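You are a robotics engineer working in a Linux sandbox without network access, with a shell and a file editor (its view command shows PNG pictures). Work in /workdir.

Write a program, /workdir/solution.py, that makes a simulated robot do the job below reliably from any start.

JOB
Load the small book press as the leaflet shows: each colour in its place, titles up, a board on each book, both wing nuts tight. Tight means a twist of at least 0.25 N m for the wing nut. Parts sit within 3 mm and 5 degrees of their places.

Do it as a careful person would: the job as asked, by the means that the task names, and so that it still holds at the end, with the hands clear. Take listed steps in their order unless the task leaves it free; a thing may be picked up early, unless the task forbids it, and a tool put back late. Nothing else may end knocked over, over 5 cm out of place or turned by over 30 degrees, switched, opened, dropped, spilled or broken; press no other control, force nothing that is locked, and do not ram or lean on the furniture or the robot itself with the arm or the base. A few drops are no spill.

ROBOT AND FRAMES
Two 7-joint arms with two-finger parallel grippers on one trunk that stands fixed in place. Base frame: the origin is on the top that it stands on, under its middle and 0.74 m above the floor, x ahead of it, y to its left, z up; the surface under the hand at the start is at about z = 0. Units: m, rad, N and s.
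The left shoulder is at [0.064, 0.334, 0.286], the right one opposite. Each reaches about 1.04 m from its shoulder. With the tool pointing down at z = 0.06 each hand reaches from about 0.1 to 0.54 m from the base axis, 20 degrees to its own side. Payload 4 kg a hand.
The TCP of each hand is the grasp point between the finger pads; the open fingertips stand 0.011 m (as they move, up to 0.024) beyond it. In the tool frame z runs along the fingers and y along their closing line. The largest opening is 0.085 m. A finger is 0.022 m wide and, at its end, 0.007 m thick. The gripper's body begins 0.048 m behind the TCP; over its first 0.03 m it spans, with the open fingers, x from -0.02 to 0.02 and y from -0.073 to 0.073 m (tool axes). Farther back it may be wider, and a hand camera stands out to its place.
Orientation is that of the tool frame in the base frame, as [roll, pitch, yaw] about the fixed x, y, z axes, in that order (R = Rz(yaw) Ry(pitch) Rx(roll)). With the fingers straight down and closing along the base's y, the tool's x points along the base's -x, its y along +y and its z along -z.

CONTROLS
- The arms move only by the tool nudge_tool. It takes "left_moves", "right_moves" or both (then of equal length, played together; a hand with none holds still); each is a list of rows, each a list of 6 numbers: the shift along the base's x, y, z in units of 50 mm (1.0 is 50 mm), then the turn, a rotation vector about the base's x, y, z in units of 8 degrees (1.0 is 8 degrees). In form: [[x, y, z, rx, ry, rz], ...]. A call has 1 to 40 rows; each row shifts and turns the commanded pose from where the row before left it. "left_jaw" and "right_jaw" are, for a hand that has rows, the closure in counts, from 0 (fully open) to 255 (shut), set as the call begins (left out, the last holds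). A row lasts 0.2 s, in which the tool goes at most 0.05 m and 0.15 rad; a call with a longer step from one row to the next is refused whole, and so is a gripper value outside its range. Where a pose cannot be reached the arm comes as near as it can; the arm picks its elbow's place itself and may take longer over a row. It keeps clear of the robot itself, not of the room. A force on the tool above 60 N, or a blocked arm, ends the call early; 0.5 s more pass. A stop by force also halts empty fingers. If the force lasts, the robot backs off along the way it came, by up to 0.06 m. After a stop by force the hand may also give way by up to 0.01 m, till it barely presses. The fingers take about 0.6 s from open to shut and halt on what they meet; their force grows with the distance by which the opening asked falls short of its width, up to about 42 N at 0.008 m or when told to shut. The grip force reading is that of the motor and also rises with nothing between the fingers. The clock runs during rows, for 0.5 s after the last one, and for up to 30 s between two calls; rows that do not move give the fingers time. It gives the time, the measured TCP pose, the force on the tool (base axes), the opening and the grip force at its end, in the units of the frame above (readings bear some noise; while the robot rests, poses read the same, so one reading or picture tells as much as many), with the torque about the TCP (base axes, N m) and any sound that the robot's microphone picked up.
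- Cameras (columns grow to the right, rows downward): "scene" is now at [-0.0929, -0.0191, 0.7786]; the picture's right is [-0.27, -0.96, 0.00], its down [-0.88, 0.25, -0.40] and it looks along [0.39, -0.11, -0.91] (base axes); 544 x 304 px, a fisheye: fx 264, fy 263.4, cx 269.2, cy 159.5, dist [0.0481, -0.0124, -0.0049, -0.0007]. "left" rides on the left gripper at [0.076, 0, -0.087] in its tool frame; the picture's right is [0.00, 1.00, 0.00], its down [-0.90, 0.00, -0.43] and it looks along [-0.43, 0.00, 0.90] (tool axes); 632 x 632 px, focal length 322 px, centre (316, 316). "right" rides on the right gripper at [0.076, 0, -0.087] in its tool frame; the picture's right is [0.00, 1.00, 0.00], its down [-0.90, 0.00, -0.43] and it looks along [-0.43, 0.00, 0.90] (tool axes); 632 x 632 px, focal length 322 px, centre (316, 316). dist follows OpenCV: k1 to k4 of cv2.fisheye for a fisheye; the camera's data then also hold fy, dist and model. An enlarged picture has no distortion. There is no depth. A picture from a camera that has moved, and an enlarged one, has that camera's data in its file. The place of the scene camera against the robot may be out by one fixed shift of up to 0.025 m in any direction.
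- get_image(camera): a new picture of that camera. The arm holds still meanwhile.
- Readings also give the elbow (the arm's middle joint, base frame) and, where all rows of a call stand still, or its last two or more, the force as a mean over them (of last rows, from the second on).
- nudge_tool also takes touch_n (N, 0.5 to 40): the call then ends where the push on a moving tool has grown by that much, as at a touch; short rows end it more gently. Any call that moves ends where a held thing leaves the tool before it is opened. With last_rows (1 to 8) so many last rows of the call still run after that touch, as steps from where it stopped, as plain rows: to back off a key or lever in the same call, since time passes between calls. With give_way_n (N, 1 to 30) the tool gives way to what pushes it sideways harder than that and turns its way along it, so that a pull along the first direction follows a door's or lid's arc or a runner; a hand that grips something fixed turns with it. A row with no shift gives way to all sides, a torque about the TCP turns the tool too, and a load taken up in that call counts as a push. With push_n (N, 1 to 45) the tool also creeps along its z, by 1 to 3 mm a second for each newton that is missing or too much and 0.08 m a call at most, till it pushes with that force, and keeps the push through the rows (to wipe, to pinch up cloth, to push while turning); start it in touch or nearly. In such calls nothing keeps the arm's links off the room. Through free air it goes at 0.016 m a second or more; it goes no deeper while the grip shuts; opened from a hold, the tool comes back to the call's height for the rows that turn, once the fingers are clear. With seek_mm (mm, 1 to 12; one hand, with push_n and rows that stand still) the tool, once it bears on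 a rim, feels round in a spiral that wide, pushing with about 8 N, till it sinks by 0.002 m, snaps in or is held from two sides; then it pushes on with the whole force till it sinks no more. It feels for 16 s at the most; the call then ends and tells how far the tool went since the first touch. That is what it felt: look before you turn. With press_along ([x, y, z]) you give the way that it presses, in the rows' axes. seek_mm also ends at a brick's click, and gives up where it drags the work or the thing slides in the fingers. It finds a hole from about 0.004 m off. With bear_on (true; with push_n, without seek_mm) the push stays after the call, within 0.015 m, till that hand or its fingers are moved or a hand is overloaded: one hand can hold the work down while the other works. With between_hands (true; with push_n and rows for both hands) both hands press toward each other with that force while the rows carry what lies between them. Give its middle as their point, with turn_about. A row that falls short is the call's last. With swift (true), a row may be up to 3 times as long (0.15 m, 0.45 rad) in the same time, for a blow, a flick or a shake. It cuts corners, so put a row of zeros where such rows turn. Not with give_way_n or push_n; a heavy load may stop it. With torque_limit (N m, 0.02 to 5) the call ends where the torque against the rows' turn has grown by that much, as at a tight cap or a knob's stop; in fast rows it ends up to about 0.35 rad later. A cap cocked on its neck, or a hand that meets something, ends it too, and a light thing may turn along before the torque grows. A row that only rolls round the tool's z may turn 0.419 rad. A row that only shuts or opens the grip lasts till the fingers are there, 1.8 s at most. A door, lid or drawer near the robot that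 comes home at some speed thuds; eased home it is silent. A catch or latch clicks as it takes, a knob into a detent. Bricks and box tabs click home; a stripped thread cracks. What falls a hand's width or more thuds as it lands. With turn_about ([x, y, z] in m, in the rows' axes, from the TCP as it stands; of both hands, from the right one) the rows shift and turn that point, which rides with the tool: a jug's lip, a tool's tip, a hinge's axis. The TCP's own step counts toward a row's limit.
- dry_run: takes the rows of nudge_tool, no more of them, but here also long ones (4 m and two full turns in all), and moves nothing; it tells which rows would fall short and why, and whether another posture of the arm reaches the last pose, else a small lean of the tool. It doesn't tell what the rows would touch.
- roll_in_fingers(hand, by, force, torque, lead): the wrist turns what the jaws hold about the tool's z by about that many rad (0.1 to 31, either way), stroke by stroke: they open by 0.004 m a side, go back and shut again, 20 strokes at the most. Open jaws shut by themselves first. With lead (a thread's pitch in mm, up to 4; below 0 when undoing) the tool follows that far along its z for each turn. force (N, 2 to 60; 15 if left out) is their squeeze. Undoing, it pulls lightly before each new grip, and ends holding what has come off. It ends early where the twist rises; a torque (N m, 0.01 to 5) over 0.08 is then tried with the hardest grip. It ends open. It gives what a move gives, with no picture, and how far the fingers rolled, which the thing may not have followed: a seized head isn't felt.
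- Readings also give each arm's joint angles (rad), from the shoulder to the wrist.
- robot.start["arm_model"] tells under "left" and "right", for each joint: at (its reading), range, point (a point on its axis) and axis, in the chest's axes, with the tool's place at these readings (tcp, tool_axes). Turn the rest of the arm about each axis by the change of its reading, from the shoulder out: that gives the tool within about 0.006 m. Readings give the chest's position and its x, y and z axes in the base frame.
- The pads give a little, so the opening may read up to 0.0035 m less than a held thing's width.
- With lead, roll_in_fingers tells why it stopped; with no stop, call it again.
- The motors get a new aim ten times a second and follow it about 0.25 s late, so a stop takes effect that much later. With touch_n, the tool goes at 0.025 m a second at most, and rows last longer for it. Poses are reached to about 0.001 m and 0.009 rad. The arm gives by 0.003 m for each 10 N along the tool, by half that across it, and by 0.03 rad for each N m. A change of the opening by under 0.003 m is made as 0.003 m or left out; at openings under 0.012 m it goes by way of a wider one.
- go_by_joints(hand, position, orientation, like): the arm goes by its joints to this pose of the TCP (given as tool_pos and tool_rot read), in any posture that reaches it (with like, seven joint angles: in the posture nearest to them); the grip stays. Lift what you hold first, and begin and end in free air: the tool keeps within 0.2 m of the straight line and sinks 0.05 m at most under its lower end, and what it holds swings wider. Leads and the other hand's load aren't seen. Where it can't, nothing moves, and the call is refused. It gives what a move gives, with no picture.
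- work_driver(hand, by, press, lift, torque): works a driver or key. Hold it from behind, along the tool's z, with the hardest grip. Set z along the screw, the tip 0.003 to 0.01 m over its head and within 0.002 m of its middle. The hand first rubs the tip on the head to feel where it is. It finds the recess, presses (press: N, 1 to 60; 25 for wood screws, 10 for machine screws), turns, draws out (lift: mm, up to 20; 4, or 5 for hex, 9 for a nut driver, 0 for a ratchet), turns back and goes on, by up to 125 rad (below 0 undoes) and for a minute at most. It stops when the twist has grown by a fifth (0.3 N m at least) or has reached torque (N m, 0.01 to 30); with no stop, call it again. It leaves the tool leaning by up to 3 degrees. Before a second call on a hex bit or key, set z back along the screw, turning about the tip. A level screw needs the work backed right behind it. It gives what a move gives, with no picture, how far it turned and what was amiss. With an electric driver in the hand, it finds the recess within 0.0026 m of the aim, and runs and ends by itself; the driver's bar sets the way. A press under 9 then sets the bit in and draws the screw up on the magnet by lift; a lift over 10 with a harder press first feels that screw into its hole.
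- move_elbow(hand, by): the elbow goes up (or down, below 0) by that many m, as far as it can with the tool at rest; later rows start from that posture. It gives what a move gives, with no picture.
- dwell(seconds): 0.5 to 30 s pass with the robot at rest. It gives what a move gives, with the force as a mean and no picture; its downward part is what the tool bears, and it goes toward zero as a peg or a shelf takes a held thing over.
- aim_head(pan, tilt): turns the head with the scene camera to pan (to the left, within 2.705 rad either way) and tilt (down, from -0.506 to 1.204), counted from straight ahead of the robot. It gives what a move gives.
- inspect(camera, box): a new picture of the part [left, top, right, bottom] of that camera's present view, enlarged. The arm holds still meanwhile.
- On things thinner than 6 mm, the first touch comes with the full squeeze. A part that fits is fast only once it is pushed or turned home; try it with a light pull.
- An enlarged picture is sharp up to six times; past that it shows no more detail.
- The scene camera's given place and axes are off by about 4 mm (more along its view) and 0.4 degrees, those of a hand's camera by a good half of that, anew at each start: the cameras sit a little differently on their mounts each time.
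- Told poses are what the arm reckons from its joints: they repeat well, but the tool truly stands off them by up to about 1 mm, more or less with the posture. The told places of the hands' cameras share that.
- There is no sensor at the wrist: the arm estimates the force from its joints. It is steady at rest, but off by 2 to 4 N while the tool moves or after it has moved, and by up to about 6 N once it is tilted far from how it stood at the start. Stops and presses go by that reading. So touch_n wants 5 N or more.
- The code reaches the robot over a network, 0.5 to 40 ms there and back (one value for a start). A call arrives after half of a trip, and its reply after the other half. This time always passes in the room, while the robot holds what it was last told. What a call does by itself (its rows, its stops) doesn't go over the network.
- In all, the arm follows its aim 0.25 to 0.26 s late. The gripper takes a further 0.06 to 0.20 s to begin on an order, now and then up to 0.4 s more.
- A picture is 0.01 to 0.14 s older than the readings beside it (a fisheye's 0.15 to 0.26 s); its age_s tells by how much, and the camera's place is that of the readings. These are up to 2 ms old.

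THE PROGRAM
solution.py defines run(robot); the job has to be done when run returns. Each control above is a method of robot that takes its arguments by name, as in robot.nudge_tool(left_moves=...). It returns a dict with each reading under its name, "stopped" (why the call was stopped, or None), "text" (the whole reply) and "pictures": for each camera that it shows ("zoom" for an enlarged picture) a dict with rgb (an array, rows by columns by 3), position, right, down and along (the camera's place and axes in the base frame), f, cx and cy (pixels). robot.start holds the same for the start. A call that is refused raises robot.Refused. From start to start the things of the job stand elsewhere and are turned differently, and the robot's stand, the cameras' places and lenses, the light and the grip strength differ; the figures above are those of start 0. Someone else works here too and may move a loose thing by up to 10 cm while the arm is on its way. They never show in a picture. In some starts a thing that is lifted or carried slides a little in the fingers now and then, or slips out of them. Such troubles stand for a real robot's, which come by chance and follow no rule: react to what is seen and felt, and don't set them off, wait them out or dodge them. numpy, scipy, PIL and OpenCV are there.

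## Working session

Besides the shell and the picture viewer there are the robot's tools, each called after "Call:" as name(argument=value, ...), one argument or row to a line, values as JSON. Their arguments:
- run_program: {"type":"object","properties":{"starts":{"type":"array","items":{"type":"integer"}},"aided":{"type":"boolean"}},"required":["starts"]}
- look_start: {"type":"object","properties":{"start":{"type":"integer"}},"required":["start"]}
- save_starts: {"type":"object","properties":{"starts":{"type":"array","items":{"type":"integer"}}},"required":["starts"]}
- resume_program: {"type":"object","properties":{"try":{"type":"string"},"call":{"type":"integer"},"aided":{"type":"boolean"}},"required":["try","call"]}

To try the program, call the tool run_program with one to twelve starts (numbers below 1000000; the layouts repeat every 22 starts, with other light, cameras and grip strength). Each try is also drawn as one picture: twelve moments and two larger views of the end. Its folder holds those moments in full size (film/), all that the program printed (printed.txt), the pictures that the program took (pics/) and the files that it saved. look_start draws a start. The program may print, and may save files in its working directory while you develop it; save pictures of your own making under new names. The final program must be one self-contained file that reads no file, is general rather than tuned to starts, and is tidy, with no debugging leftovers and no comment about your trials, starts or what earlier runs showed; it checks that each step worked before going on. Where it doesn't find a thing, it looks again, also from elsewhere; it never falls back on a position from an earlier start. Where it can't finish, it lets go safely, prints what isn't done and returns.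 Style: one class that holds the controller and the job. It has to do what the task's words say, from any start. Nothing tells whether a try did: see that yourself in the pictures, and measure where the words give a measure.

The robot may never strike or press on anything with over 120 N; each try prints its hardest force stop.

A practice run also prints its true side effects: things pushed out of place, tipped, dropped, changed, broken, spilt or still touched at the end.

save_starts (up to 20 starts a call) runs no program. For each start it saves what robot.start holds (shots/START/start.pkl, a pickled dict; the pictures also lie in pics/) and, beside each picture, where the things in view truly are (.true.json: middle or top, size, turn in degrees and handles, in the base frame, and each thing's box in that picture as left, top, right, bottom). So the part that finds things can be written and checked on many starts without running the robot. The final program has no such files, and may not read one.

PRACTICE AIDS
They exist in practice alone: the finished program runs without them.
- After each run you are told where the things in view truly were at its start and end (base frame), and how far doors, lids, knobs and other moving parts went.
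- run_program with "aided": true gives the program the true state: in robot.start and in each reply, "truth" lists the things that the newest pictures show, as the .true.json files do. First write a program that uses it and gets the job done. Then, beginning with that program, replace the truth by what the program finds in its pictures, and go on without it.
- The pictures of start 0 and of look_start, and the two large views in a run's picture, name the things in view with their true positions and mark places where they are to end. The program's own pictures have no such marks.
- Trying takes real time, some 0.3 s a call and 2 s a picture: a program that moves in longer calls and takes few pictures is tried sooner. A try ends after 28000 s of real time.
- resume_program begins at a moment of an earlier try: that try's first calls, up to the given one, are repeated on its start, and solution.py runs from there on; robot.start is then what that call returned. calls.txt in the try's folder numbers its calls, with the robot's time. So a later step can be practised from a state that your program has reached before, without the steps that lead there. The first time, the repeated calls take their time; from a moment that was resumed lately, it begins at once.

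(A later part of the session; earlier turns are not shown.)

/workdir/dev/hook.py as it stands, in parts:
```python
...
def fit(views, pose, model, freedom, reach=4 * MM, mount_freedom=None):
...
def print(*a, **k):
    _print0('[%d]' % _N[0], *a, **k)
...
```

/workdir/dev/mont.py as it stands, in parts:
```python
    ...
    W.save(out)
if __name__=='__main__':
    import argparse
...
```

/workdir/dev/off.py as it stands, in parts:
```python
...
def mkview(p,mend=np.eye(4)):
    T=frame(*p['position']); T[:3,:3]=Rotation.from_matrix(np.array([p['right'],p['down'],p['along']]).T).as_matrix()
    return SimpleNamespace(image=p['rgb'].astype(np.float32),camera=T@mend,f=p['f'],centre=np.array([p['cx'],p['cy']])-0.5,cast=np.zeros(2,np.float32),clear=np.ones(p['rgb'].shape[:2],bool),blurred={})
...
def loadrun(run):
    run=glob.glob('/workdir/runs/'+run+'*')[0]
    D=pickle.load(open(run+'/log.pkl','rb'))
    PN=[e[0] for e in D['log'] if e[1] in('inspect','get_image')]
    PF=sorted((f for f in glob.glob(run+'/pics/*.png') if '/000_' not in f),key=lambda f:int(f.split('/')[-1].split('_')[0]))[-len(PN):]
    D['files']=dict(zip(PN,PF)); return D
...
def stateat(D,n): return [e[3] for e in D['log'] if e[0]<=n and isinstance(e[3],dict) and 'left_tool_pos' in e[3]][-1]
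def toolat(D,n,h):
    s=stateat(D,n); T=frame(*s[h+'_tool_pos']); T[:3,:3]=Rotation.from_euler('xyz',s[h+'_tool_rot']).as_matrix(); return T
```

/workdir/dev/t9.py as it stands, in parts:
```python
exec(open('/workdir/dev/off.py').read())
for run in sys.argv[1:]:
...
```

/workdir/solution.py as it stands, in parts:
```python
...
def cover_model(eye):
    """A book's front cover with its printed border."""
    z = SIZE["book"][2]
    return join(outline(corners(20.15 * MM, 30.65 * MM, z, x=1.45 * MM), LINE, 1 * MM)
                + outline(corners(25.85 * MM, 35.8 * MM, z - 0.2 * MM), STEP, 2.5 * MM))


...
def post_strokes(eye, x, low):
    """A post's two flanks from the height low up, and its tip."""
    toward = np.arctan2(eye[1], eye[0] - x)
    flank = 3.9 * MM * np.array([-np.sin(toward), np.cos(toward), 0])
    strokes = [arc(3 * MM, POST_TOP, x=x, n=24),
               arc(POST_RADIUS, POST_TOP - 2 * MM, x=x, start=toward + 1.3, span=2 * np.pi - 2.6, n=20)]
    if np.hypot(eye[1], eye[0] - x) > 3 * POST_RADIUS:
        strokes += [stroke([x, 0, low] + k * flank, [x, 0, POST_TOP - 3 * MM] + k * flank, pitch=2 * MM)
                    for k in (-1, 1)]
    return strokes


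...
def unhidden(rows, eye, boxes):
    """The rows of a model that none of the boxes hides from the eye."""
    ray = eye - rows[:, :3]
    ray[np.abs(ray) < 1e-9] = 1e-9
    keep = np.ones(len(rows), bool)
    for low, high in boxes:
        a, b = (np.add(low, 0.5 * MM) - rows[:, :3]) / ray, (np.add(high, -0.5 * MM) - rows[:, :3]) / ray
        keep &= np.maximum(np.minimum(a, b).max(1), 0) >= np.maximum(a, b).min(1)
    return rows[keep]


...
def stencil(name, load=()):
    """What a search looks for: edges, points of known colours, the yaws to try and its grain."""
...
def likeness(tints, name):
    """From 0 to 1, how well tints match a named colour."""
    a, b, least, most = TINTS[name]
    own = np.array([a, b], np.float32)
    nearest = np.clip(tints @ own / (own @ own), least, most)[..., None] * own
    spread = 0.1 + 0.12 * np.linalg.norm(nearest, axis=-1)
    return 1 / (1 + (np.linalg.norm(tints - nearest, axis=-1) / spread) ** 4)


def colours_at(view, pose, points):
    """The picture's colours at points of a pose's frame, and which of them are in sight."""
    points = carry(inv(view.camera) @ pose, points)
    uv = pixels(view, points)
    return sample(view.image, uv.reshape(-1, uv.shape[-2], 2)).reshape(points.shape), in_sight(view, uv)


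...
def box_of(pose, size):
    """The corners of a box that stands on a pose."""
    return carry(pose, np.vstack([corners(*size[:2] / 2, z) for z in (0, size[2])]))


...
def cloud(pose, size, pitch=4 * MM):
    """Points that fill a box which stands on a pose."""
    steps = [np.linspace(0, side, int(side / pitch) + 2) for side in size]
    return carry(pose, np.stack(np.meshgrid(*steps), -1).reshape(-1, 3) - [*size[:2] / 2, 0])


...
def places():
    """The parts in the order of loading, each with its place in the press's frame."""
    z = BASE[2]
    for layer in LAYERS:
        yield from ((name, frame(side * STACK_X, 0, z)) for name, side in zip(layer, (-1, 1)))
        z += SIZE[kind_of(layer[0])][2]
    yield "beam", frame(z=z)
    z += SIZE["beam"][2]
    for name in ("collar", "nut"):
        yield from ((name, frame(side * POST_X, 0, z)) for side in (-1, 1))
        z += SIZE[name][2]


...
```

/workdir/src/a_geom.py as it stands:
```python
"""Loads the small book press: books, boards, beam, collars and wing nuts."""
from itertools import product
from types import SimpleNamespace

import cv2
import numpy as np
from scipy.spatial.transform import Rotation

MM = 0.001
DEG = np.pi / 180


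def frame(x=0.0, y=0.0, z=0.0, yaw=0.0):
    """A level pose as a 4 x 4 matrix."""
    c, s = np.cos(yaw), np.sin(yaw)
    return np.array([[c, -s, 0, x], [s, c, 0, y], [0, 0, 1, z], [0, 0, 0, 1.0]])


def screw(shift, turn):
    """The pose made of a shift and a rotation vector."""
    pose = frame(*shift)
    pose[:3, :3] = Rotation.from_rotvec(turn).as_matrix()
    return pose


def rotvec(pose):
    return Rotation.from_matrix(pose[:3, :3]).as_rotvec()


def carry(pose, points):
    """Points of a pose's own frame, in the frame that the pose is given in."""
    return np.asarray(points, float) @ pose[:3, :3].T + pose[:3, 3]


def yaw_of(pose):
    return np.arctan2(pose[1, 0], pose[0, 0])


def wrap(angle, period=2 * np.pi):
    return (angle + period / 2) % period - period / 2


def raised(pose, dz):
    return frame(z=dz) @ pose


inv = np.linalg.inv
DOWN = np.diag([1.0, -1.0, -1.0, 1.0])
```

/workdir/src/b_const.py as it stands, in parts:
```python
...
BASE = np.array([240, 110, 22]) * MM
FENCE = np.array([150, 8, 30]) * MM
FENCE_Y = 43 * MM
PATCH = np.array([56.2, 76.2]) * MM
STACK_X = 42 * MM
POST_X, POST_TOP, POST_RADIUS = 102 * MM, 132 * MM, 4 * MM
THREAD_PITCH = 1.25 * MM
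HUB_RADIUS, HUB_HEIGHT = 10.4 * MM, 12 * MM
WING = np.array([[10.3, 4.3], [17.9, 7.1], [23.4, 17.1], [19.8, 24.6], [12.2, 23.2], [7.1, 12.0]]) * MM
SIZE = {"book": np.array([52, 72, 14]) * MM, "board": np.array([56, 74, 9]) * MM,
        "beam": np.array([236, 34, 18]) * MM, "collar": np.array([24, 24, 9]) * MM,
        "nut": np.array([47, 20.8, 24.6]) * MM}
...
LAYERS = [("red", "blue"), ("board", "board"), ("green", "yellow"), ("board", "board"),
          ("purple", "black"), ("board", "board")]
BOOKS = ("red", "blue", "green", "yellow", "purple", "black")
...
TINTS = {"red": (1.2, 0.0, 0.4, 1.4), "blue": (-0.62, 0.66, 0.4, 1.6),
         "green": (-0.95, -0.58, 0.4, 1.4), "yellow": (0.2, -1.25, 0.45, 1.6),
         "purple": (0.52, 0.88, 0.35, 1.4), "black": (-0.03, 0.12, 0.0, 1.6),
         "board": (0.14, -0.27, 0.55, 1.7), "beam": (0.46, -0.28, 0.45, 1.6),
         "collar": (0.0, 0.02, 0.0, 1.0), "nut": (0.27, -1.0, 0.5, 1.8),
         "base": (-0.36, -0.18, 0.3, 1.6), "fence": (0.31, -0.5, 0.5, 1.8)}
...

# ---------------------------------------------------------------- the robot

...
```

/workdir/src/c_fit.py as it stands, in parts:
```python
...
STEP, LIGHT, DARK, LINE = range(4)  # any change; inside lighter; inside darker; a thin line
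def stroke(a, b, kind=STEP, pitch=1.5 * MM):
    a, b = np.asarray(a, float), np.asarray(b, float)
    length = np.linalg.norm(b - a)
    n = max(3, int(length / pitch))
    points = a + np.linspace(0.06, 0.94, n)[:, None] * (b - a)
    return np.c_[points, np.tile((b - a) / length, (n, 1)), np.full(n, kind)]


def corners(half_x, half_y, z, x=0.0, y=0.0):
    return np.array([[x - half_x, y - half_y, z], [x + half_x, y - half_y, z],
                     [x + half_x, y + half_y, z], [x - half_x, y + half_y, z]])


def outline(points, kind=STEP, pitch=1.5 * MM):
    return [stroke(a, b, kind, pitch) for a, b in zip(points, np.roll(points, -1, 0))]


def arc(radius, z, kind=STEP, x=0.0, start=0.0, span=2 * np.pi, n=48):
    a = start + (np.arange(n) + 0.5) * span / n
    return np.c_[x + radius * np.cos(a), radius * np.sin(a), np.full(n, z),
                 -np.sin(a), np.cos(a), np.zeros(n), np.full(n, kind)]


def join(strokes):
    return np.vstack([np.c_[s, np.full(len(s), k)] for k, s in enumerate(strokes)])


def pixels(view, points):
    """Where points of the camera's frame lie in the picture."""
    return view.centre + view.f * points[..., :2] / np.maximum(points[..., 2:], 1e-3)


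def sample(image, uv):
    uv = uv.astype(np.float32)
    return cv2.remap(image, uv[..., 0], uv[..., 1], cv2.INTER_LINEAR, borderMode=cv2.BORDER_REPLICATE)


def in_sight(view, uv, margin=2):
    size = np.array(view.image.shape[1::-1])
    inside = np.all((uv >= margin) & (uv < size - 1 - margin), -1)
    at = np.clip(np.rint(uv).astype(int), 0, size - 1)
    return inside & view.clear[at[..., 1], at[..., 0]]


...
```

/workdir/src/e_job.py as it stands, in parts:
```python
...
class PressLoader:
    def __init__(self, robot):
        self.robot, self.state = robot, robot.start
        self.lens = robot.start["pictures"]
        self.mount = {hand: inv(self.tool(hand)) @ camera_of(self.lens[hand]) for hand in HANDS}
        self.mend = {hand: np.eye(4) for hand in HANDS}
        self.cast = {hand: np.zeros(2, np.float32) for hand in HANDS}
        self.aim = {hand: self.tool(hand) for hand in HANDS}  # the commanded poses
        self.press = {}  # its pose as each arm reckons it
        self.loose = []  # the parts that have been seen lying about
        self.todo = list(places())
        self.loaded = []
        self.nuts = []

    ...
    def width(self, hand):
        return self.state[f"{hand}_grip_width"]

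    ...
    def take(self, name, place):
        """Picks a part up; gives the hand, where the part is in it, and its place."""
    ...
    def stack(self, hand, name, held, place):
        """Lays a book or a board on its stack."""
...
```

```bash
cd /workdir && mkdir -p old && cp -r src old/src_v1 && python3 - <<'EOF'
s=open('src/a_geom.py').read()
s=s.replace("from itertools import product\n","from functools import lru_cache\nfrom itertools import product\n")
s=s.replace('''def raised(pose, dz):
    return frame(z=dz) @ pose

''','''def raised(pose, dz):
    return frame(z=dz) @ pose


def level(pose):
    return frame(*pose[:3, 3], yaw_of(pose))


def tilt_of(pose):
    return np.arccos(np.clip(pose[2, 2], -1, 1))


def apart(a, b):
    """How far two poses lie from each other, seen from above."""
    return np.linalg.norm(a[:2, 3] - b[:2, 3])

''')
open('src/a_geom.py','w').write(s)

s=open('src/b_const.py').read()
a=s.index("# ---------------------------------------------------------------- the robot")
s=s[:a]+'''# The turns (roll, pitch and yaw, in degrees) after which a part fits its place as before.
ALIKE = {"book": [(0, 0, 0)], "nut": [(0, 0, yaw) for yaw in range(0, 360, 30)],
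         "collar": list(product((0, 180), [0], range(0, 360, 30))),
         "board": list(product((0, 180), [0], (0, 180))), "beam": list(product((0, 180), [0], (0, 180)))}

# The rolls and pitches at which a part that has fallen is looked for.
SLAB_RESTS = [(0, 0), (25, 0), (55, 0), (90, 0), (0, 25), (0, 55), (0, 90)]
RESTS = {"book": SLAB_RESTS, "board": SLAB_RESTS, "beam": [(0, 0), (30, 0), (90, 0)],
         "collar": [(0, 0), (30, 0), (90, 0)],
         "nut": [(0, 0), (30, 0), (0, 30), (90, -20), (90, 0), (90, 20), (145, 0), (180, 0)]}

TOLERANCE = 1.7 * MM, 3 * DEG  # a part that lies farther from its place is put there again
TWIST_LIMIT = 0.6  # N m at which turning a nut ends
TWIST_TIGHT = 0.4  # N m that a nut must then still hold

# ---------------------------------------------------------------- the robot

HANDS = {"left": 1, "right": -1}
SHOULDER = np.array([0.062, 0.333, 0.286])
WRIST_BACK = 0.3095  # from the TCP to the wrist's bend
WRIST_RANGE = (0.252, 0.722)  # from the shoulder to the wrist's bend
OPEN = 85 * MM
PAST_WINGS = 58 * MM  # an opening at which the fingers turn clear of a nut
CARRY_HEIGHT = 0.19  # of the TCP: what it holds then clears the posts
LOOK_HEIGHT = 0.07  # above a grip, for a close look
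TIP_RISE = {"book": 2.5 * MM, "board": 1.8 * MM, "beam": 4 * MM, "collar": 1.5 * MM, "nut": 2.5 * MM}
NO_WAY = 10  # the cost from which a grip is of no use
'''
open('src/b_const.py','w').write(s)
EOF
cat > src/d_find.py <<'EOF'


# ---------------------------------------------------------------- the parts' shapes

def kind_of(name):
    return "book" if name in BOOKS else name


def size_of(name):
    return SIZE[kind_of(name)]


def box_of(pose, size):
    """The corners of a box that stands on a pose."""
    return carry(pose, np.vstack([corners(*size[:2] / 2, z) for z in (0, size[2])]))


def cloud(pose, size, pitch=4 * MM):
    """Points that fill a box which stands on a pose."""
    steps = [np.linspace(0, side, int(side / pitch) + 2) for side in size]
    return carry(pose, np.stack(np.meshgrid(*steps), -1).reshape(-1, 3) - [*size[:2] / 2, 0])


def gaps(pose, size, points):
    """How far points lie outside a box that stands on a pose; below 0 inside it."""
    return (np.abs(carry(inv(pose), points) - [0, 0, size[2] / 2]) - size / 2).max(1)


def middle_of(name, pose):
    return carry(pose, [0, 0, size_of(name)[2] / 2])


def floor_of(name, pose):
    """The height of a part's lowest point."""
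    size = size_of(name)
    if name == "collar":
        points = np.vstack([arc(size[0] / 2, z)[:, :3] for z in (0, size[2])])
    elif name == "nut":
        points = np.vstack([arc(HUB_RADIUS, z)[:, :3] for z in (0, HUB_HEIGHT)] + wing_rims())
    else:
        points = box_of(np.eye(4), size)
    return carry(pose, points)[:, 2].min()


def turned(name, roll, pitch=0, yaw=0):
    """A turn of a part about its middle, given in degrees."""
    middle, turn = frame(z=size_of(name)[2] / 2), np.eye(4)
    turn[:3, :3] = Rotation.from_euler("xyz", [roll, pitch, yaw], degrees=True).as_matrix()
    return middle @ turn @ inv(middle)


def resting(name, roll, pitch):
    """A part's pose when it rests so turned on z = 0, with its middle over the origin."""
    pose = turned(name, roll, pitch)
    return raised(pose, -floor_of(name, pose))


def overlap(a, b):
    """Whether two parts that were seen would fill the same space."""
    size = size_of(a.name)
    core = cloud(a.pose @ frame(z=0.3 * size[2]), size * [0.7, 0.7, 0.4], 6 * MM)
    return gaps(b.pose, size_of(b.name), core).min() < 0


def places():
    """The parts in the order of loading, each with its place in the press's frame."""
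    z = BASE[2]
    for layer in LAYERS:
        yield from ((name, frame(side * STACK_X, 0, z)) for name, side in zip(layer, (-1, 1)))
        z += size_of(layer[0])[2]
    yield "beam", frame(z=z)
    z += SIZE["beam"][2]
    for name in ("collar", "nut"):
        yield from ((name, frame(side * POST_X, 0, z)) for side in (-1, 1))
        z += SIZE[name][2]


# ---------------------------------------------------------------- their edges, as an eye sees them

def slab_model(kind):
    size = SIZE[kind]
    half, middle = size / 2 - 0.12 * MM, np.array([0, 0, size[2] / 2])

    def model(eye):
        toward = eye - middle

        def shows(axis, sign):
            return (sign * toward[axis] - half[axis]) * np.delete(size, axis).min() > 0.5 * MM * np.linalg.norm(toward)

        strokes = []
        for (along, a, b), sign_a, sign_b in product(((0, 1, 2), (1, 0, 2), (2, 0, 1)), (-1, 1), (-1, 1)):
            if (shows(a, sign_a) or shows(b, sign_b)) and (along < 2 or abs(toward[2]) < np.hypot(*toward[:2])):
                ends = np.zeros((2, 3))
                ends[:, along], ends[:, a], ends[:, b] = (-1, 1), sign_a, sign_b
                strokes.append(stroke(*(middle + ends * half), pitch=3 * MM if kind == "beam" else 1.5 * MM))
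        if kind == "beam":
            strokes += [arc(4.85 * MM, size[2] * (toward[2] > 0), DARK, x) for x in (-POST_X, POST_X)]
        return join(strokes)
    return model


def cover_model(eye):
    """A book's front cover with its printed border."""
    z = SIZE["book"][2]
    return join(outline(corners(20.15 * MM, 30.65 * MM, z, x=1.45 * MM), LINE, 1 * MM)
                + outline(corners(25.85 * MM, 35.8 * MM, z - 0.2 * MM), STEP, 2.5 * MM))


def flanks(radius, low, high, eye, x=0.0):
    toward = np.arctan2(eye[1], eye[0] - x)
    aside = radius * np.array([-np.sin(toward), np.cos(toward), 0])
    return [stroke([x, 0, low] + k * aside, [x, 0, high] + k * aside, pitch=2 * MM) for k in (-1, 1)]


def drum_strokes(radius, bore, height, eye):
    near, far = (height, 0) if eye[2] > height / 2 else (0, height)
    toward = np.arctan2(eye[1], eye[0])
    strokes = [arc(radius, near), arc(bore, near, n=32), arc(radius, far, start=toward - 1, span=2, n=18)]
    return strokes + flanks(radius, 0, height, eye) * int(abs(eye[2]) < np.hypot(*eye[:2]))


def collar_model(eye):
    return join(drum_strokes(SIZE["collar"][0] / 2, 4.5 * MM, SIZE["collar"][2], eye))


def wing_rims():
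    return [np.c_[side * WING[:, 0], np.full(len(WING), face * 2.2 * MM), WING[:, 1]]
            for side in (-1, 1) for face in (-1, 1)]


def nut_model(eye):
    hub = join(drum_strokes(HUB_RADIUS, 4.3 * MM, HUB_HEIGHT, eye))
    hub = hub[(np.abs(hub[:, 1]) > 3.5 * MM) | (np.abs(hub[:, 0]) < 7 * MM) | (hub[:, 2] < 3 * MM)]
    wings = join([stroke(a, b, pitch=1.2 * MM) for rim in wing_rims() for a, b in zip(rim, rim[1:])
                  if a[1] * (eye[1] - a[1]) > 0 or np.cross(b - a, [0, a[0], 0]) @ (eye - a) > 0])
    wings[:, 7] += hub[:, 7].max() + 1
    boxes = [([x - 5 * MM, -2 * MM, 10 * MM], [x + 5 * MM, 2 * MM, 22 * MM]) for x in (-16 * MM, 16 * MM)]
    return unhidden(np.vstack([hub, wings]), eye, boxes)


def post_strokes(eye, x, low):
    """A post's two flanks from the height low up, and its tip."""
    toward = np.arctan2(eye[1], eye[0] - x)
    strokes = [arc(TIP_RADIUS, POST_TOP, x=x, n=24),
               arc(POST_RADIUS, POST_TOP - 2 * MM, x=x, start=toward + 1.3, span=2 * np.pi - 2.6, n=20)]
    if np.hypot(eye[1], eye[0] - x) > 3 * POST_RADIUS:
        strokes += flanks(POST_RADIUS - 0.1 * MM, low, POST_TOP - 3 * MM, eye, x)
    return strokes


def rounded_strokes(size, eye, rounding, y=0.0, z=0.0):
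    """The silhouette of a box with rounded edges: for each side its top edge, or its foot if that shows."""
    half = size[:2] / 2 - 0.4 * rounding
    top = outline(corners(*half, z + size[2] - 0.4 * rounding, y=y), pitch=2.5 * MM)
    foot = outline(corners(*half, z + 0.4 * rounding, y=y), pitch=2.5 * MM)
    facing = np.array([y - eye[1], eye[0], eye[1] - y, -eye[0]]) - half[[1, 0, 1, 0]]
    shown = facing * size[2] / max(eye[2] - z, 0.01) > 0.5 * MM
    return [low if shows else high for high, low, shows in zip(top, foot, shown)]


def patch_strokes(x):
    return outline(corners(*PATCH / 2, BASE[2] + 0.2 * MM, x=x), LIGHT)


def fence_box():
    return ([-FENCE[0] / 2, FENCE_Y - FENCE[1] / 2, BASE[2]],
            [FENCE[0] / 2, FENCE_Y + FENCE[1] / 2, BASE[2] + FENCE[2]])


def patches_model(eye):
    return unhidden(join(patch_strokes(-STACK_X) + patch_strokes(STACK_X)), eye, [fence_box()])


def press_model(loaded):
    """The press's edges that show beside the parts loaded into it."""
    boxes = [(box.min(0), box.max(0)) for box in (box_of(place, size_of(name)) for name, place in loaded)]

    def model(eye):
        strokes = rounded_strokes(BASE, eye, 1.5 * MM) + rounded_strokes(FENCE, eye, 0.8 * MM, FENCE_Y, BASE[2])
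        for side in (-1, 1):
            strokes += post_strokes(eye, side * POST_X, BASE[2] + 10 * MM)
            if not any(low[0] < side * STACK_X < high[0] for low, high in boxes):
                strokes += patch_strokes(side * STACK_X)
        return unhidden(join(strokes), eye, boxes + [fence_box()])
    return model


def unhidden(rows, eye, boxes):
    """The rows of a model that none of the boxes hides from the eye."""
    ray = eye - rows[:, :3]
    ray[np.abs(ray) < 1e-9] = 1e-9
    keep = np.ones(len(rows), bool)
    for low, high in boxes:
        a, b = (np.add(low, 0.5 * MM) - rows[:, :3]) / ray, (np.add(high, -0.5 * MM) - rows[:, :3]) / ray
        keep &= np.maximum(np.minimum(a, b).max(1), 0) >= np.maximum(a, b).min(1)
    return rows[keep]


MODELS = {"book": slab_model("book"), "board": slab_model("board"), "beam": slab_model("beam"),
          "collar": collar_model, "nut": nut_model}


# ---------------------------------------------------------------- searching a picture

def grid(xs, ys, z):
    return np.array([[x, y, z] for x in xs for y in ys])


def colour_points(name):
    """Points of a part at which its colour shows."""
    x, y, z = size_of(name)
    if name == "collar":
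        return arc(8.5 * MM, z / 2, n=8)[:, :3]
    if name == "nut":
        return np.vstack([arc(7.5 * MM, 8 * MM, n=6)[:, :3], grid(np.array([-20, -17, -14, 14, 17, 20]) * MM, [0], 18 * MM)])
    return grid(np.array([-0.3, -0.15, 0.15, 0.3]) * x, np.array([-0.32, 0, 0.32]) * y, z / 2)


def part_stencil(name, rest=(0, 0)):
    """What a search for a part looks for: its edges and colours, the poses to try, and how finely."""
    step, grain = {"beam": (3, 2), "collar": (15, 1), "nut": (12, 1.2)}.get(name, (6, 2))
    span = 360 if any(rest) else 1 if name == "collar" else 180
    return SimpleNamespace(model=MODELS[kind_of(name)], colours={name: colour_points(name)}, size=size_of(name),
                           poses=[frame(yaw=yaw * DEG) @ resting(name, *rest) for yaw in range(0, span, step)],
                           grain=grain * MM, flat=not any(rest))


def press_stencil(empty):
    top = BASE[2] + FENCE[2]
    edges = outline(corners(*BASE[:2] / 2, BASE[2]), pitch=20 * MM)
    edges += outline(corners(*FENCE[:2] / 2, top, y=FENCE_Y), pitch=15 * MM)[::2]
    edges += [edge[::8] for x in (-STACK_X, STACK_X) for edge in patch_strokes(x) if empty]
    colours = {"base": grid(np.array([-110, -85, 85, 110]) * MM, np.array([-45, -25, 25]) * MM, BASE[2]),
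               "fence": grid(np.linspace(-60, 60, 7) * MM, [FENCE_Y], top)}
    return SimpleNamespace(model=lambda eye: np.vstack(edges), colours=colours, size=BASE,
                           poses=[frame(yaw=yaw * DEG) for yaw in range(0, 360, 3)], grain=2.5 * MM, flat=True)


def tint(view, rgb):
    tone = np.log(rgb + 6.0)
    return np.stack([tone[..., 0] - tone[..., 1], tone[..., 2] - tone[..., 1]], -1) - view.cast


def likeness(tints, name):
    """From 0 to 1, how well tints match a named colour."""
    a, b, least, most = TINTS[name]
    own = np.array([a, b], np.float32)
    nearest = np.clip(tints @ own / (own @ own), least, most)[..., None] * own
    spread = 0.1 + 0.12 * np.linalg.norm(nearest, axis=-1)
    return 1 / (1 + (np.linalg.norm(tints - nearest, axis=-1) / spread) ** 4)


def colours_at(view, pose, points):
    """The picture's colours at points of a pose's frame, and which of them are in sight."""
    points = carry(inv(view.camera) @ pose, points)
    uv = pixels(view, points)
    return sample(view.image, uv.reshape(-1, uv.shape[-2], 2)).reshape(points.shape), in_sight(view, uv)


def search(view, stencil, floor, middle, half, most):
    """Likely poses of a thing that rests at the height floor within half of middle, with their scores."""
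    grain = stencil.grain
    pad = int(np.linalg.norm(stencil.size) / 2 / grain) + 4
    nx, ny = (2 * (np.asarray(half) / grain).astype(int) + 1) * np.ones(2, int)
    xs, ys = (middle[k] + (np.arange(n + 2 * pad) - pad - n // 2) * grain for k, n in enumerate((nx, ny)))
    eye = (view.camera[:3, 3] - [*middle[:2], floor]) * ([0, 0, 1] if stencil.flat else 1)
    soft = SimpleNamespace(**{**vars(view), "image": cv2.GaussianBlur(view.image, (0, 0), max(0.4 * grain * view.f / eye[2], 0.3))})
    sheet = np.dstack([*np.meshgrid(xs, ys), np.zeros((len(ys), len(xs)))])

    @lru_cache(None)
    def plan(layer):
        return colours_at(soft, frame(z=floor + layer * grain), sheet)

    @lru_cache(None)
    def contrasts(layer):
        rgb, seen = plan(layer)
        tone = cv2.GaussianBlur(np.log(rgb + 15.0), (0, 0), 0.8)
        gx, gy = (cv2.Sobel(tone, cv2.CV_32F, *d, scale=1 / 8) for d in ((1, 0), (0, 1)))
        xx, xy, yy = (gx * gx).mean(-1), (gx * gy).mean(-1), (gy * gy).mean(-1)
        power = [np.sqrt(np.abs(yy * np.cos(a) ** 2 - xy * np.sin(2 * a) + xx * np.sin(a) ** 2))
                 for a in np.arange(8, dtype=np.float32) * np.pi / 8]
        seen = cv2.erode(seen.astype(np.uint8), np.ones((5, 5), np.uint8)) > 0
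        return [np.where(seen, np.maximum(power[k] - 0.7 * power[k - 4], 0) / (power[k] + 0.03), 0.15) for k in range(8)]

    @lru_cache(None)
    def matches(layer, colour):
        rgb, seen = plan(layer)
        return np.where(seen, likeness(tint(view, rgb), colour), 0.3)

    def mean_of(chart, points):
        total = np.zeros((ny, nx), np.float32)
        for k, (i, j, layer) in enumerate(np.rint(points / grain).astype(int) + [pad, pad, 0]):
            total += chart(k, layer)[j:j + ny, i:i + nx]
        return total / len(points)

    best, best_pose = np.zeros((ny, nx), np.float32), np.zeros((ny, nx), int)
    for number, pose in enumerate(stencil.poses):
        rows = stencil.model(carry(inv(pose), eye))
        rows = rows[::len(rows) // 100 + 1]
        along = rows[:, 3:6] @ pose[:3, :3].T
        along = along - along[:, 2:] * eye / eye[2]
        bins = np.rint(np.arctan2(along[:, 1], along[:, 0]) * 8 / np.pi).astype(int) % 8
        score = mean_of(lambda k, layer: contrasts(layer)[bins[k]], carry(pose, rows[:, :3]))
        for colour, points in stencil.colours.items():
            score *= 0.15 + 0.85 * mean_of(lambda k, layer: matches(layer, colour), carry(pose, points))
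        best_pose[score > best] = number
        best = np.maximum(best, score)
    found = []
    while len(found) < most and best.max() > 0.12:
        j, i = np.unravel_index(np.argmax(best), best.shape)
        found.append((float(best[j, i]), frame(xs[i + pad], ys[j + pad], floor) @ stencil.poses[best_pose[j, i]]))
        cv2.circle(best, (int(i), int(j)), int(min(stencil.size[:2]) * 0.7 / grain), 0, -1)
    return found


# ---------------------------------------------------------------- measuring a part

def facing(view, pose):
    """The cosine of the angle at which a camera sees a part's upper face."""
    eye = carry(inv(pose), view.camera[:3, 3])
    return eye[2] / np.linalg.norm(eye)


def lettering(view, pose):
    """How much print shows where a book's title belongs."""
    band = grid(np.r_[-15:-5.5:0.7, 6:15.5:0.7] * MM, np.r_[9:17:0.7] * MM, SIZE["book"][2])
    rgb, seen = colours_at(view, pose, band)
    if seen.mean() < 0.3 or facing(view, pose) < 0.2:
        return 0.0
    light = rgb[seen].mean(-1)
    return np.std(light) / (np.mean(light) + 20)


def right_way_round(views, pose):
    """A book's pose, turned so that its title is where the pictures show it, and whether they do."""
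    poses = [pose @ turned("book", roll, 0, yaw) for roll in (0, 180) for yaw in (0, 180)]
    amounts = [max(lettering(view, each) for view in views) for each in poses]
    best = int(np.argmax(amounts))
    if amounts[best] > max(0.045, 1.8 * amounts[best ^ 1]):
        return poses[best], True
    return poses[2 * (max(facing(view, pose) for view in views) > 0.7)], False


def colour_match(view, name, pose):
    rgb, seen = colours_at(view, pose, colour_points(name))
    if seen.sum() < 3:
        return 0.0
    typical = np.median(tint(view, rgb[seen]), 0)
    own = float(likeness(typical, name))
    rivals = max(likeness(typical, other) for other in BOOKS + ("board",))
    return own if kind_of(name) not in ("book", "board") or own >= 0.8 * rivals else 0.0


def measure(views, name, pose, freedom, reach=4 * MM):
    """A part's pose from its edges, starting from a near one, with how sure it is from 0 to 1."""
    freedom = np.array(freedom) * [1, 1, 1, 1, 1, 1e-4 if name == "collar" else 1]
    part = fit(views, pose, MODELS[kind_of(name)], freedom, reach)
    if name in BOOKS:
        part.pose, titled = right_way_round(views, part.pose)
        if titled and min(facing(view, part.pose) for view in views) > 0.35:
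            part = fit(views, part.pose, cover_model, freedom, 2 * MM)
    part.name = name
    part.merit = part.support * max(colour_match(view, name, part.pose) for view in views)
    return part
EOF
sed -i 's/^POST_X, POST_TOP, POST_RADIUS = 102 \* MM, 132 \* MM, 4 \* MM/POST_X, POST_TOP, POST_RADIUS, TIP_RADIUS = 102 * MM, 132 * MM, 4 * MM, 3 * MM/' src/b_const.py
cat > src/d_grip.py <<'EOF'


# ---------------------------------------------------------------- the hand's shape, and grips

def fingertip(width):
    """How far the fingertips stand beyond the TCP at an opening."""
    link = 57.15 * MM
    return np.sqrt(link ** 2 - (width / 2 - 5 * MM) ** 2) - 32.1 * MM


def hand_boxes(width):
    """The gripper as boxes in the tool's frame; its body and its camera come last."""
    h, t = width / 2 / MM, fingertip(width) / MM
    finger = [([-11, h, t - 39], [11, h + 7.5, t]), ([-8, h + 7, t - 39], [8, h + 13, t - 12]),
              ([-13.5, h + 1, t - 66], [13.5, h + 27, t - 38]),
              ([-19.5, h - 3, t - 75], [19.5, h + 15, t - 43]),
              ([-13.5, 20, -100], [13.5, 54 + 0.45 * h, -48])]
    boxes = finger + [([a[0], -b[1], a[2]], [b[0], -a[1], b[2]]) for a, b in finger]
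    boxes += [([-19, -25, -80], [19, 25, -53]), ([-38, -45, -340], [38, 45, -78]),
              ([38, -26, -135], [104, 26, -74])]
    return np.array(boxes) * MM


@lru_cache(None)
def hand_corners(width):
    return np.array([list(product(*box.T)) for box in hand_boxes(width)])


def hide(view, points):
    """Marks what lies behind a convex body as out of sight."""
    uv = pixels(view, carry(inv(view.camera), points))
    hidden = np.zeros(view.clear.shape, np.uint8)
    cv2.fillConvexPoly(hidden, cv2.convexHull(np.clip(uv, -2e4, 2e4).astype(np.int32)), 1)
    view.clear = view.clear & (cv2.dilate(hidden, np.ones((7, 7), np.uint8)) == 0)


def clearance(tool, width, points):
    """How near the hand comes to any of the points."""
    points = carry(inv(tool), points)
    points = points[(np.abs(points[:, 1]) < 0.09) & (np.abs(points[:, 0] - 0.03) < 0.09), None]
    boxes = hand_boxes(width)
    outside = np.maximum(np.maximum(boxes[:, 0] - points, points - boxes[:, 1]), 0)
    return np.linalg.norm(outside, axis=-1).min(initial=0.02)


@lru_cache(None)
def grips(kind):
    """The ways to hold a part: the tool's pose in the part's frame, the width, how awkward the grip
    is, and whether the part can be put into the press with it."""
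    x, y, z = SIZE[kind]
    slab = kind in ("book", "board")
    spans = {"collar": [(yaw, x) for yaw in range(0, 180, 30)], "beam": [(0, y)],
             "nut": [(0, y), (90, x)]}.get(kind, [(90, x), (0, y)])
    offsets = (0, -10, 10, -20, 20) if slab else (0, -20, 20) if kind == "beam" else (0,)
    leans = (0, -8, 8, -15, 15, -22, 22, -33, 33, -45, 45, -90, 90)
    ways = []
    for (yaw, width), end, offset, lean, shallow, roll in product(spans, (0, 180), offsets, leans, (0, 2), (0, 180)):
        rise = z / 2 if abs(lean) == 90 else TIP_RISE[kind] + (shallow + 11 * abs(np.sin(lean * DEG))) * MM
        tips = frame(yaw=(yaw + end) * DEG) @ frame(offset * MM, 0, rise) @ screw([0, 0, 0], [0, lean * DEG, 0])
        crosswise = width == spans[0][1]
        ways.append(SimpleNamespace(
            pose=turned(kind, roll) @ tips @ frame(z=fingertip(width)) @ DOWN, width=width,
            awkward=abs(offset) / 40 + min(abs(lean) / 15, 1) ** 2 + abs(lean) / 90 + shallow + 2 * (not crosswise),
            exact=crosswise and lean == 0 if kind == "nut" else abs(lean) < 25))
    return ways


def from_shoulder(hand, tool):
    """Where the wrist's bend is from the shoulder."""
    return carry(tool, [0, 0, -WRIST_BACK]) - SHOULDER * [1, HANDS[hand], 1]


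def bearing(hand, tool):
    x, y, _ = from_shoulder(hand, tool)
    return np.arctan2(y, x)


def wrist_roll(hand, tool):
    return wrap(yaw_of(tool) - bearing(hand, tool))


def strain(hand, tool):
    """About 0 for a pose that the arm takes with ease, and over NO_WAY for one that it cannot take."""
    reach = np.linalg.norm(from_shoulder(hand, tool))
    spare = min(reach - WRIST_RANGE[0], WRIST_RANGE[1] - reach)
    roll, lean = abs(wrist_roll(hand, tool)), tilt_of(tool @ DOWN)
    if spare < 0 or roll > 2.85 or lean > 58 * DEG:
        return 2 * NO_WAY
    return max(0, 1 - spare / 0.02) ** 2 + (roll / 2.6) ** 6 + (lean / (50 * DEG)) ** 4


def pointing_down(hand, point, roll):
    """The tool's pose at a point with a given roll of the wrist, moved into the arm's reach if need be."""
    tool = frame(*point) @ DOWN
    x, y, z = from_shoulder(hand, tool)
    least, most = np.sqrt(np.maximum((WRIST_RANGE + np.array([0.02, -0.02])) ** 2 - z ** 2, 0))
    shift = np.array([x, y]) * (np.clip(np.hypot(x, y), least, most) / np.hypot(x, y) - 1)
    return frame(*shift) @ frame(*point, bearing(hand, tool) + roll) @ DOWN
EOF
cat > dev/t10.py <<'EOF'
exec(open('/workdir/dev/off.py').read())
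import time
def picview(D,n,h):
    r=[e[3] for e in D['log'] if e[0]==n][0]; p=dict(list(r['pictures'].values())[0]); p['rgb']=np.array(Image.open(D['files'][n]).convert('RGB'))
    sn=[k for k in D['snap'] if not isinstance(k,tuple)]; S=pickle.loads(D['snap'][sn[0]])
    v=mkview(p,S['mend'][h]); v.cast=S['cast'][h]
    T=toolat(D,n,h)
    for b in hand_corners(round(stateat(D,n)[h+'_grip_width'],3))[:-2]: hide(v,carry(T,b))
    return v,S
if __name__=='__main__':
  for run in sys.argv[1:]:
    D=loadrun(run)
    for n,name,k,r in D['log']:
        if name=='get_image' and 15<n<=26:
            h=k['camera']; v,S=picview(D,n,h); t=time.time()
            th=r['truth']; th=th['things'] if isinstance(th,dict) else th
            good=[];bad=[]
            for nm in BOOKS+('board','beam','collar','nut'):
                for sc,pose in search(v,part_stencil(nm),3*MM,[0.35,v.camera[1,3]],[0.17,0.25],8):
                    p=measure([v],nm,pose,[0.005,0.005,0.002,0.01,0.01,0.15],3*MM)
                    d=min([np.linalg.norm(np.array(t_['centre'][:2])-p.pose[:2,3]) for t_ in th if kind_of(nm) in t_['name'].replace('book press','') and 'tray' not in t_['name']]+[1])
                    if d<0.006 and p.merit>0: good.append('%s %.2f*%.2f%s'%(nm[:3],sc,p.merit,'' if tilt_of(p.pose)<0.1 else 'FLIP'))
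                    elif sc*p.merit>0.15: bad.append('%s %.2f*%.2f@%.2f,%.2f'%(nm[:3],sc,p.merit,*p.pose[:2,3]))
            print(run,h,'%.1fs'%(time.time()-t),' '.join(good),'|| BAD',' '.join(bad))
EOF
python3 dev/t10.py 014_start1 015_start2 015_start5 017_start8
```

```text
014_start1 left 2.7s red 0.69*0.89 blu 0.75*1.00 gre 0.72*0.99 yel 0.74*1.00 pur 0.74*1.00 bla 0.82*0.97 col 0.50*0.86 col 0.42*0.72 || BAD gre 0.47*0.58@0.18,0.07 gre 0.31*0.76@0.22,-0.00 gre 0.31*0.93@0.19,-0.04 gre 0.29*0.57@0.26,-0.00 gre 0.25*0.70@0.25,-0.03 bla 0.40*0.39@0.43,0.08 bla 0.38*0.59@0.34,0.25 boa 0.46*0.49@0.38,0.25 boa 0.45*0.56@0.38,0.01 boa 0.43*0.55@0.19,0.13 boa 0.39*0.61@0.21,0.28 col 0.32*0.53@0.40,0.24 col 0.30*0.54@0.32,0.24 col 0.29*0.64@0.23,0.05 col 0.29*0.63@0.40,0.26 nut 0.51*0.69@0.45,0.25 nut 0.51*0.80@0.45,0.08 nut 0.30*0.55@0.40,0.09
014_start1 right 2.3s boa 0.87*1.00 boa 0.86*0.88 boa 0.84*1.00 boa 0.83*0.84 boa 0.83*0.78 boa 0.83*0.75 bea 0.78*0.93 || BAD blu 0.62*0.59@0.21,-0.69 blu 0.50*0.57@0.29,-0.69 blu 0.47*0.48@0.28,-0.63 blu 0.46*0.54@0.23,-0.63 blu 0.43*0.54@0.24,-0.70 blu 0.34*0.47@0.21,-0.66 gre 0.42*0.62@0.18,-0.31 gre 0.36*0.76@0.23,-0.26 gre 0.34*0.67@0.27,-0.26 gre 0.31*0.82@0.18,-0.21 gre 0.25*0.69@0.21,-0.22 gre 0.23*0.87@0.19,-0.26 bla 0.44*0.48@0.38,-0.58 bla 0.35*0.48@0.34,-0.50 bla 0.30*0.52@0.26,-0.69 boa 0.54*0.78@0.37,-0.24 boa 0.51*0.67@0.36,-0.68 bea 0.48*0.66@0.45,-0.39 bea 0.46*0.67@0.45,-0.44 bea 0.39*0.58@0.45,-0.36 bea 0.36*0.59@0.45,-0.46 bea 0.31*0.52@0.45,-0.33 col 0.37*0.56@0.48,-0.29 col 0.34*0.45@0.48,-0.53 col 0.30*0.51@0.23,-0.53 nut 0.46*0.55@0.33,-0.66 nut 0.45*0.53@0.33,-0.67 nut 0.44*0.59@0.34,-0.69 nut 0.42*0.37@0.27,-0.60 nut 0.42*0.51@0.29,-0.60 nut 0.37*0.49@0.25,-0.59 nut 0.36*0.61@0.30,-0.58
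015_start2 left 2.6s red 0.69*0.93 blu 0.71*0.99 gre 0.66*1.00 yel 0.74*0.92FLIP pur 0.69*1.00 bla 0.84*1.00 col 0.55*0.89 col 0.48*0.73 || BAD gre 0.37*0.60@0.19,0.06 gre 0.37*0.62@0.21,-0.01 gre 0.29*0.85@0.19,-0.03 yel 0.25*0.64@0.33,0.08 bla 0.42*0.45@0.37,-0.00 bla 0.38*0.56@0.33,0.24 bla 0.37*0.52@0.30,0.07 bla 0.36*0.44@0.43,0.17 bla 0.36*0.58@0.28,0.24 boa 0.44*0.45@0.37,0.25 boa 0.41*0.53@0.18,0.13 boa 0.40*0.52@0.43,0.26 boa 0.38*0.60@0.27,0.29 boa 0.38*0.46@0.36,0.33 boa 0.35*0.48@0.20,0.28 col 0.31*0.57@0.39,0.23 col 0.31*0.50@0.39,0.25 col 0.29*0.66@0.22,0.04 nut 0.54*0.82@0.44,0.25 nut 0.45*0.80@0.44,0.08 nut 0.33*0.51@0.39,0.08 nut 0.31*0.51@0.36,0.11 nut 0.28*0.61@0.37,0.09
015_start2 right 2.4s boa 0.87*1.00 boa 0.85*0.87 boa 0.83*0.82 boa 0.83*1.00 boa 0.82*0.84 boa 0.81*0.86 bea 0.73*0.98 || BAD blu 0.61*0.54@0.21,-0.70 blu 0.49*0.59@0.27,-0.69 blu 0.47*0.46@0.23,-0.63 blu 0.47*0.57@0.28,-0.63 blu 0.43*0.42@0.30,-0.67 blu 0.33*0.55@0.21,-0.66 gre 0.49*0.78@0.30,-0.25 gre 0.44*0.65@0.18,-0.31 gre 0.41*0.90@0.26,-0.26 gre 0.41*0.50@0.31,-0.22 gre 0.38*0.86@0.26,-0.20 gre 0.35*0.84@0.22,-0.25 gre 0.34*0.93@0.22,-0.21 gre 0.30*0.84@0.18,-0.21 yel 0.30*0.57@0.23,-0.57 bla 0.49*0.35@0.38,-0.58 bla 0.34*0.50@0.31,-0.51 bla 0.33*0.51@0.41,-0.51 boa 0.54*0.75@0.37,-0.24 boa 0.46*0.63@0.36,-0.67 bea 0.47*0.74@0.45,-0.40 bea 0.47*0.69@0.45,-0.44 bea 0.36*0.64@0.45,-0.37 bea 0.36*0.62@0.45,-0.47 bea 0.30*0.57@0.45,-0.34 bea 0.29*0.60@0.45,-0.49 col 0.37*0.55@0.48,-0.29 nut 0.41*0.64@0.33,-0.67 nut 0.41*0.60@0.33,-0.63 nut 0.41*0.54@0.33,-0.65 nut 0.39*0.59@0.27,-0.60 nut 0.38*0.57@0.34,-0.69 nut 0.37*0.48@0.29,-0.60 nut 0.37*0.46@0.28,-0.58 nut 0.37*0.42@0.34,-0.62
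015_start5 left 2.4s red 0.67*0.95 blu 0.69*1.00 gre 0.63*0.99 yel 0.75*1.00 pur 0.66*0.98 bla 0.82*1.00 col 0.50*0.71 col 0.48*0.81 || BAD gre 0.36*0.55@0.19,0.01 gre 0.33*0.60@0.27,-0.05 gre 0.32*0.69@0.21,-0.05 gre 0.22*0.86@0.19,-0.03 yel 0.28*0.60@0.33,0.04 bla 0.49*0.49@0.38,-0.03 bla 0.37*0.59@0.40,0.22 bla 0.35*0.58@0.31,0.02 boa 0.44*0.47@0.38,0.20 boa 0.38*0.40@0.36,0.29 boa 0.38*0.57@0.19,0.08 boa 0.37*0.44@0.38,-0.05 boa 0.32*0.62@0.18,0.44 bea 0.33*0.75@0.34,0.43 bea 0.32*0.54@0.43,0.43 bea 0.31*0.57@0.38,0.43 bea 0.30*0.56@0.22,0.43 bea 0.30*0.75@0.27,0.44 bea 0.30*0.65@0.31,0.43 bea 0.28*0.68@0.25,0.44 bea 0.27*0.64@0.20,0.44 col 0.35*0.58@0.39,0.19 col 0.30*0.57@0.23,0.24 col 0.29*0.59@0.40,0.21 col 0.28*0.64@0.23,-0.00 nut 0.52*0.63@0.45,0.21 nut 0.48*0.70@0.45,0.03 nut 0.31*0.50@0.37,0.06 nut 0.28*0.60@0.38,0.02 nut 0.26*0.66@0.40,0.04
015_start5 right 2.2s boa 0.86*1.00 boa 0.86*0.82 boa 0.85*1.00 boa 0.84*0.87 boa 0.83*0.86 boa 0.83*1.00 bea 0.79*0.99 || BAD blu 0.48*0.52@0.23,-0.68 blu 0.47*0.44@0.28,-0.68 blu 0.37*0.50@0.20,-0.71 blu 0.34*0.66@0.31,-0.71 blu 0.33*0.51@0.26,-0.71 gre 0.55*0.57@0.31,-0.29 gre 0.52*0.51@0.31,-0.24 gre 0.42*0.37@0.18,-0.36 gre 0.41*0.75@0.26,-0.29 gre 0.38*0.81@0.21,-0.22 gre 0.34*0.62@0.26,-0.25 gre 0.33*0.56@0.30,-0.21 gre 0.33*0.92@0.22,-0.29 yel 0.38*0.58@0.31,-0.65 yel 0.34*0.51@0.23,-0.62 yel 0.31*0.57@0.27,-0.65 bla 0.50*0.61@0.38,-0.62 bla 0.31*0.49@0.41,-0.55 bla 0.31*0.50@0.38,-0.32 boa 0.51*0.53@0.37,-0.23 boa 0.45*0.62@0.37,-0.28 bea 0.49*0.71@0.45,-0.44 bea 0.46*0.72@0.45,-0.48 bea 0.39*0.58@0.45,-0.41 bea 0.36*0.60@0.45,-0.51 col 0.37*0.55@0.48,-0.33 col 0.35*0.46@0.48,-0.58 col 0.30*0.60@0.23,-0.58 nut 0.45*0.61@0.33,-0.70 nut 0.41*0.46@0.34,-0.68 nut 0.38*0.51@0.34,-0.66 nut 0.33*0.46@0.29,-0.63 nut 0.33*0.52@0.29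,-0.65 nut 0.32*0.63@0.30,-0.63
017_start8 left 2.4s red 0.74*0.95 blu 0.74*0.98 gre 0.72*0.99 yel 0.77*1.00 pur 0.70*1.00 bla 0.86*1.00 col 0.43*0.68 col 0.41*0.60 || BAD gre 0.50*0.62@0.18,0.06 gre 0.43*0.60@0.31,0.01 gre 0.37*0.52@0.25,0.01 gre 0.34*0.97@0.20,-0.03 gre 0.28*0.63@0.28,-0.04 gre 0.23*0.68@0.21,0.01 bla 0.41*0.52@0.34,0.27 bla 0.36*0.55@0.31,0.24 boa 0.52*0.83@0.38,0.01 boa 0.46*0.48@0.18,0.12 boa 0.43*0.53@0.21,0.28 boa 0.40*0.55@0.36,0.34 boa 0.39*0.43@0.43,0.08 boa 0.37*0.41@0.47,-0.00 col 0.34*0.51@0.40,0.24 col 0.32*0.48@0.40,0.26 col 0.29*0.64@0.23,0.05 nut 0.53*0.78@0.45,0.25 nut 0.51*0.69@0.45,0.08 nut 0.31*0.61@0.40,0.09 nut 0.29*0.60@0.38,0.08 nut 0.28*0.60@0.38,0.06
017_start8 right 2.3s boa 0.86*1.00 boa 0.85*0.78 boa 0.84*0.88 boa 0.84*0.73 boa 0.83*1.00 boa 0.83*0.86 bea 0.76*0.95 || BAD blu 0.62*0.63@0.21,-0.69 blu 0.48*0.56@0.27,-0.69 blu 0.47*0.47@0.30,-0.62 blu 0.47*0.42@0.31,-0.68 blu 0.44*0.44@0.25,-0.65 blu 0.44*0.55@0.22,-0.62 gre 0.45*0.69@0.27,-0.26 gre 0.38*0.70@0.23,-0.26 gre 0.36*0.45@0.19,-0.30 gre 0.34*0.93@0.21,-0.22 gre 0.33*0.84@0.26,-0.22 gre 0.32*0.63@0.31,-0.25 bla 0.41*0.73@0.38,-0.28 bla 0.36*0.55@0.49,-0.31 bla 0.33*0.50@0.41,-0.50 boa 0.48*0.67@0.36,-0.67 boa 0.48*0.58@0.31,-0.57 bea 0.47*0.70@0.45,-0.38 bea 0.47*0.68@0.45,-0.43 bea 0.39*0.57@0.45,-0.36 bea 0.36*0.59@0.45,-0.46 bea 0.31*0.56@0.45,-0.34 col 0.37*0.58@0.48,-0.29 col 0.36*0.52@0.48,-0.53 col 0.28*0.57@0.43,-0.30 nut 0.44*0.48@0.33,-0.65 nut 0.44*0.50@0.33,-0.66 nut 0.43*0.47@0.29,-0.59 nut 0.42*0.48@0.33,-0.63 nut 0.42*0.77@0.34,-0.68 nut 0.40*0.44@0.27,-0.59 nut 0.38*0.56@0.32,-0.71 nut 0.38*0.44@0.34,-0.62
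```

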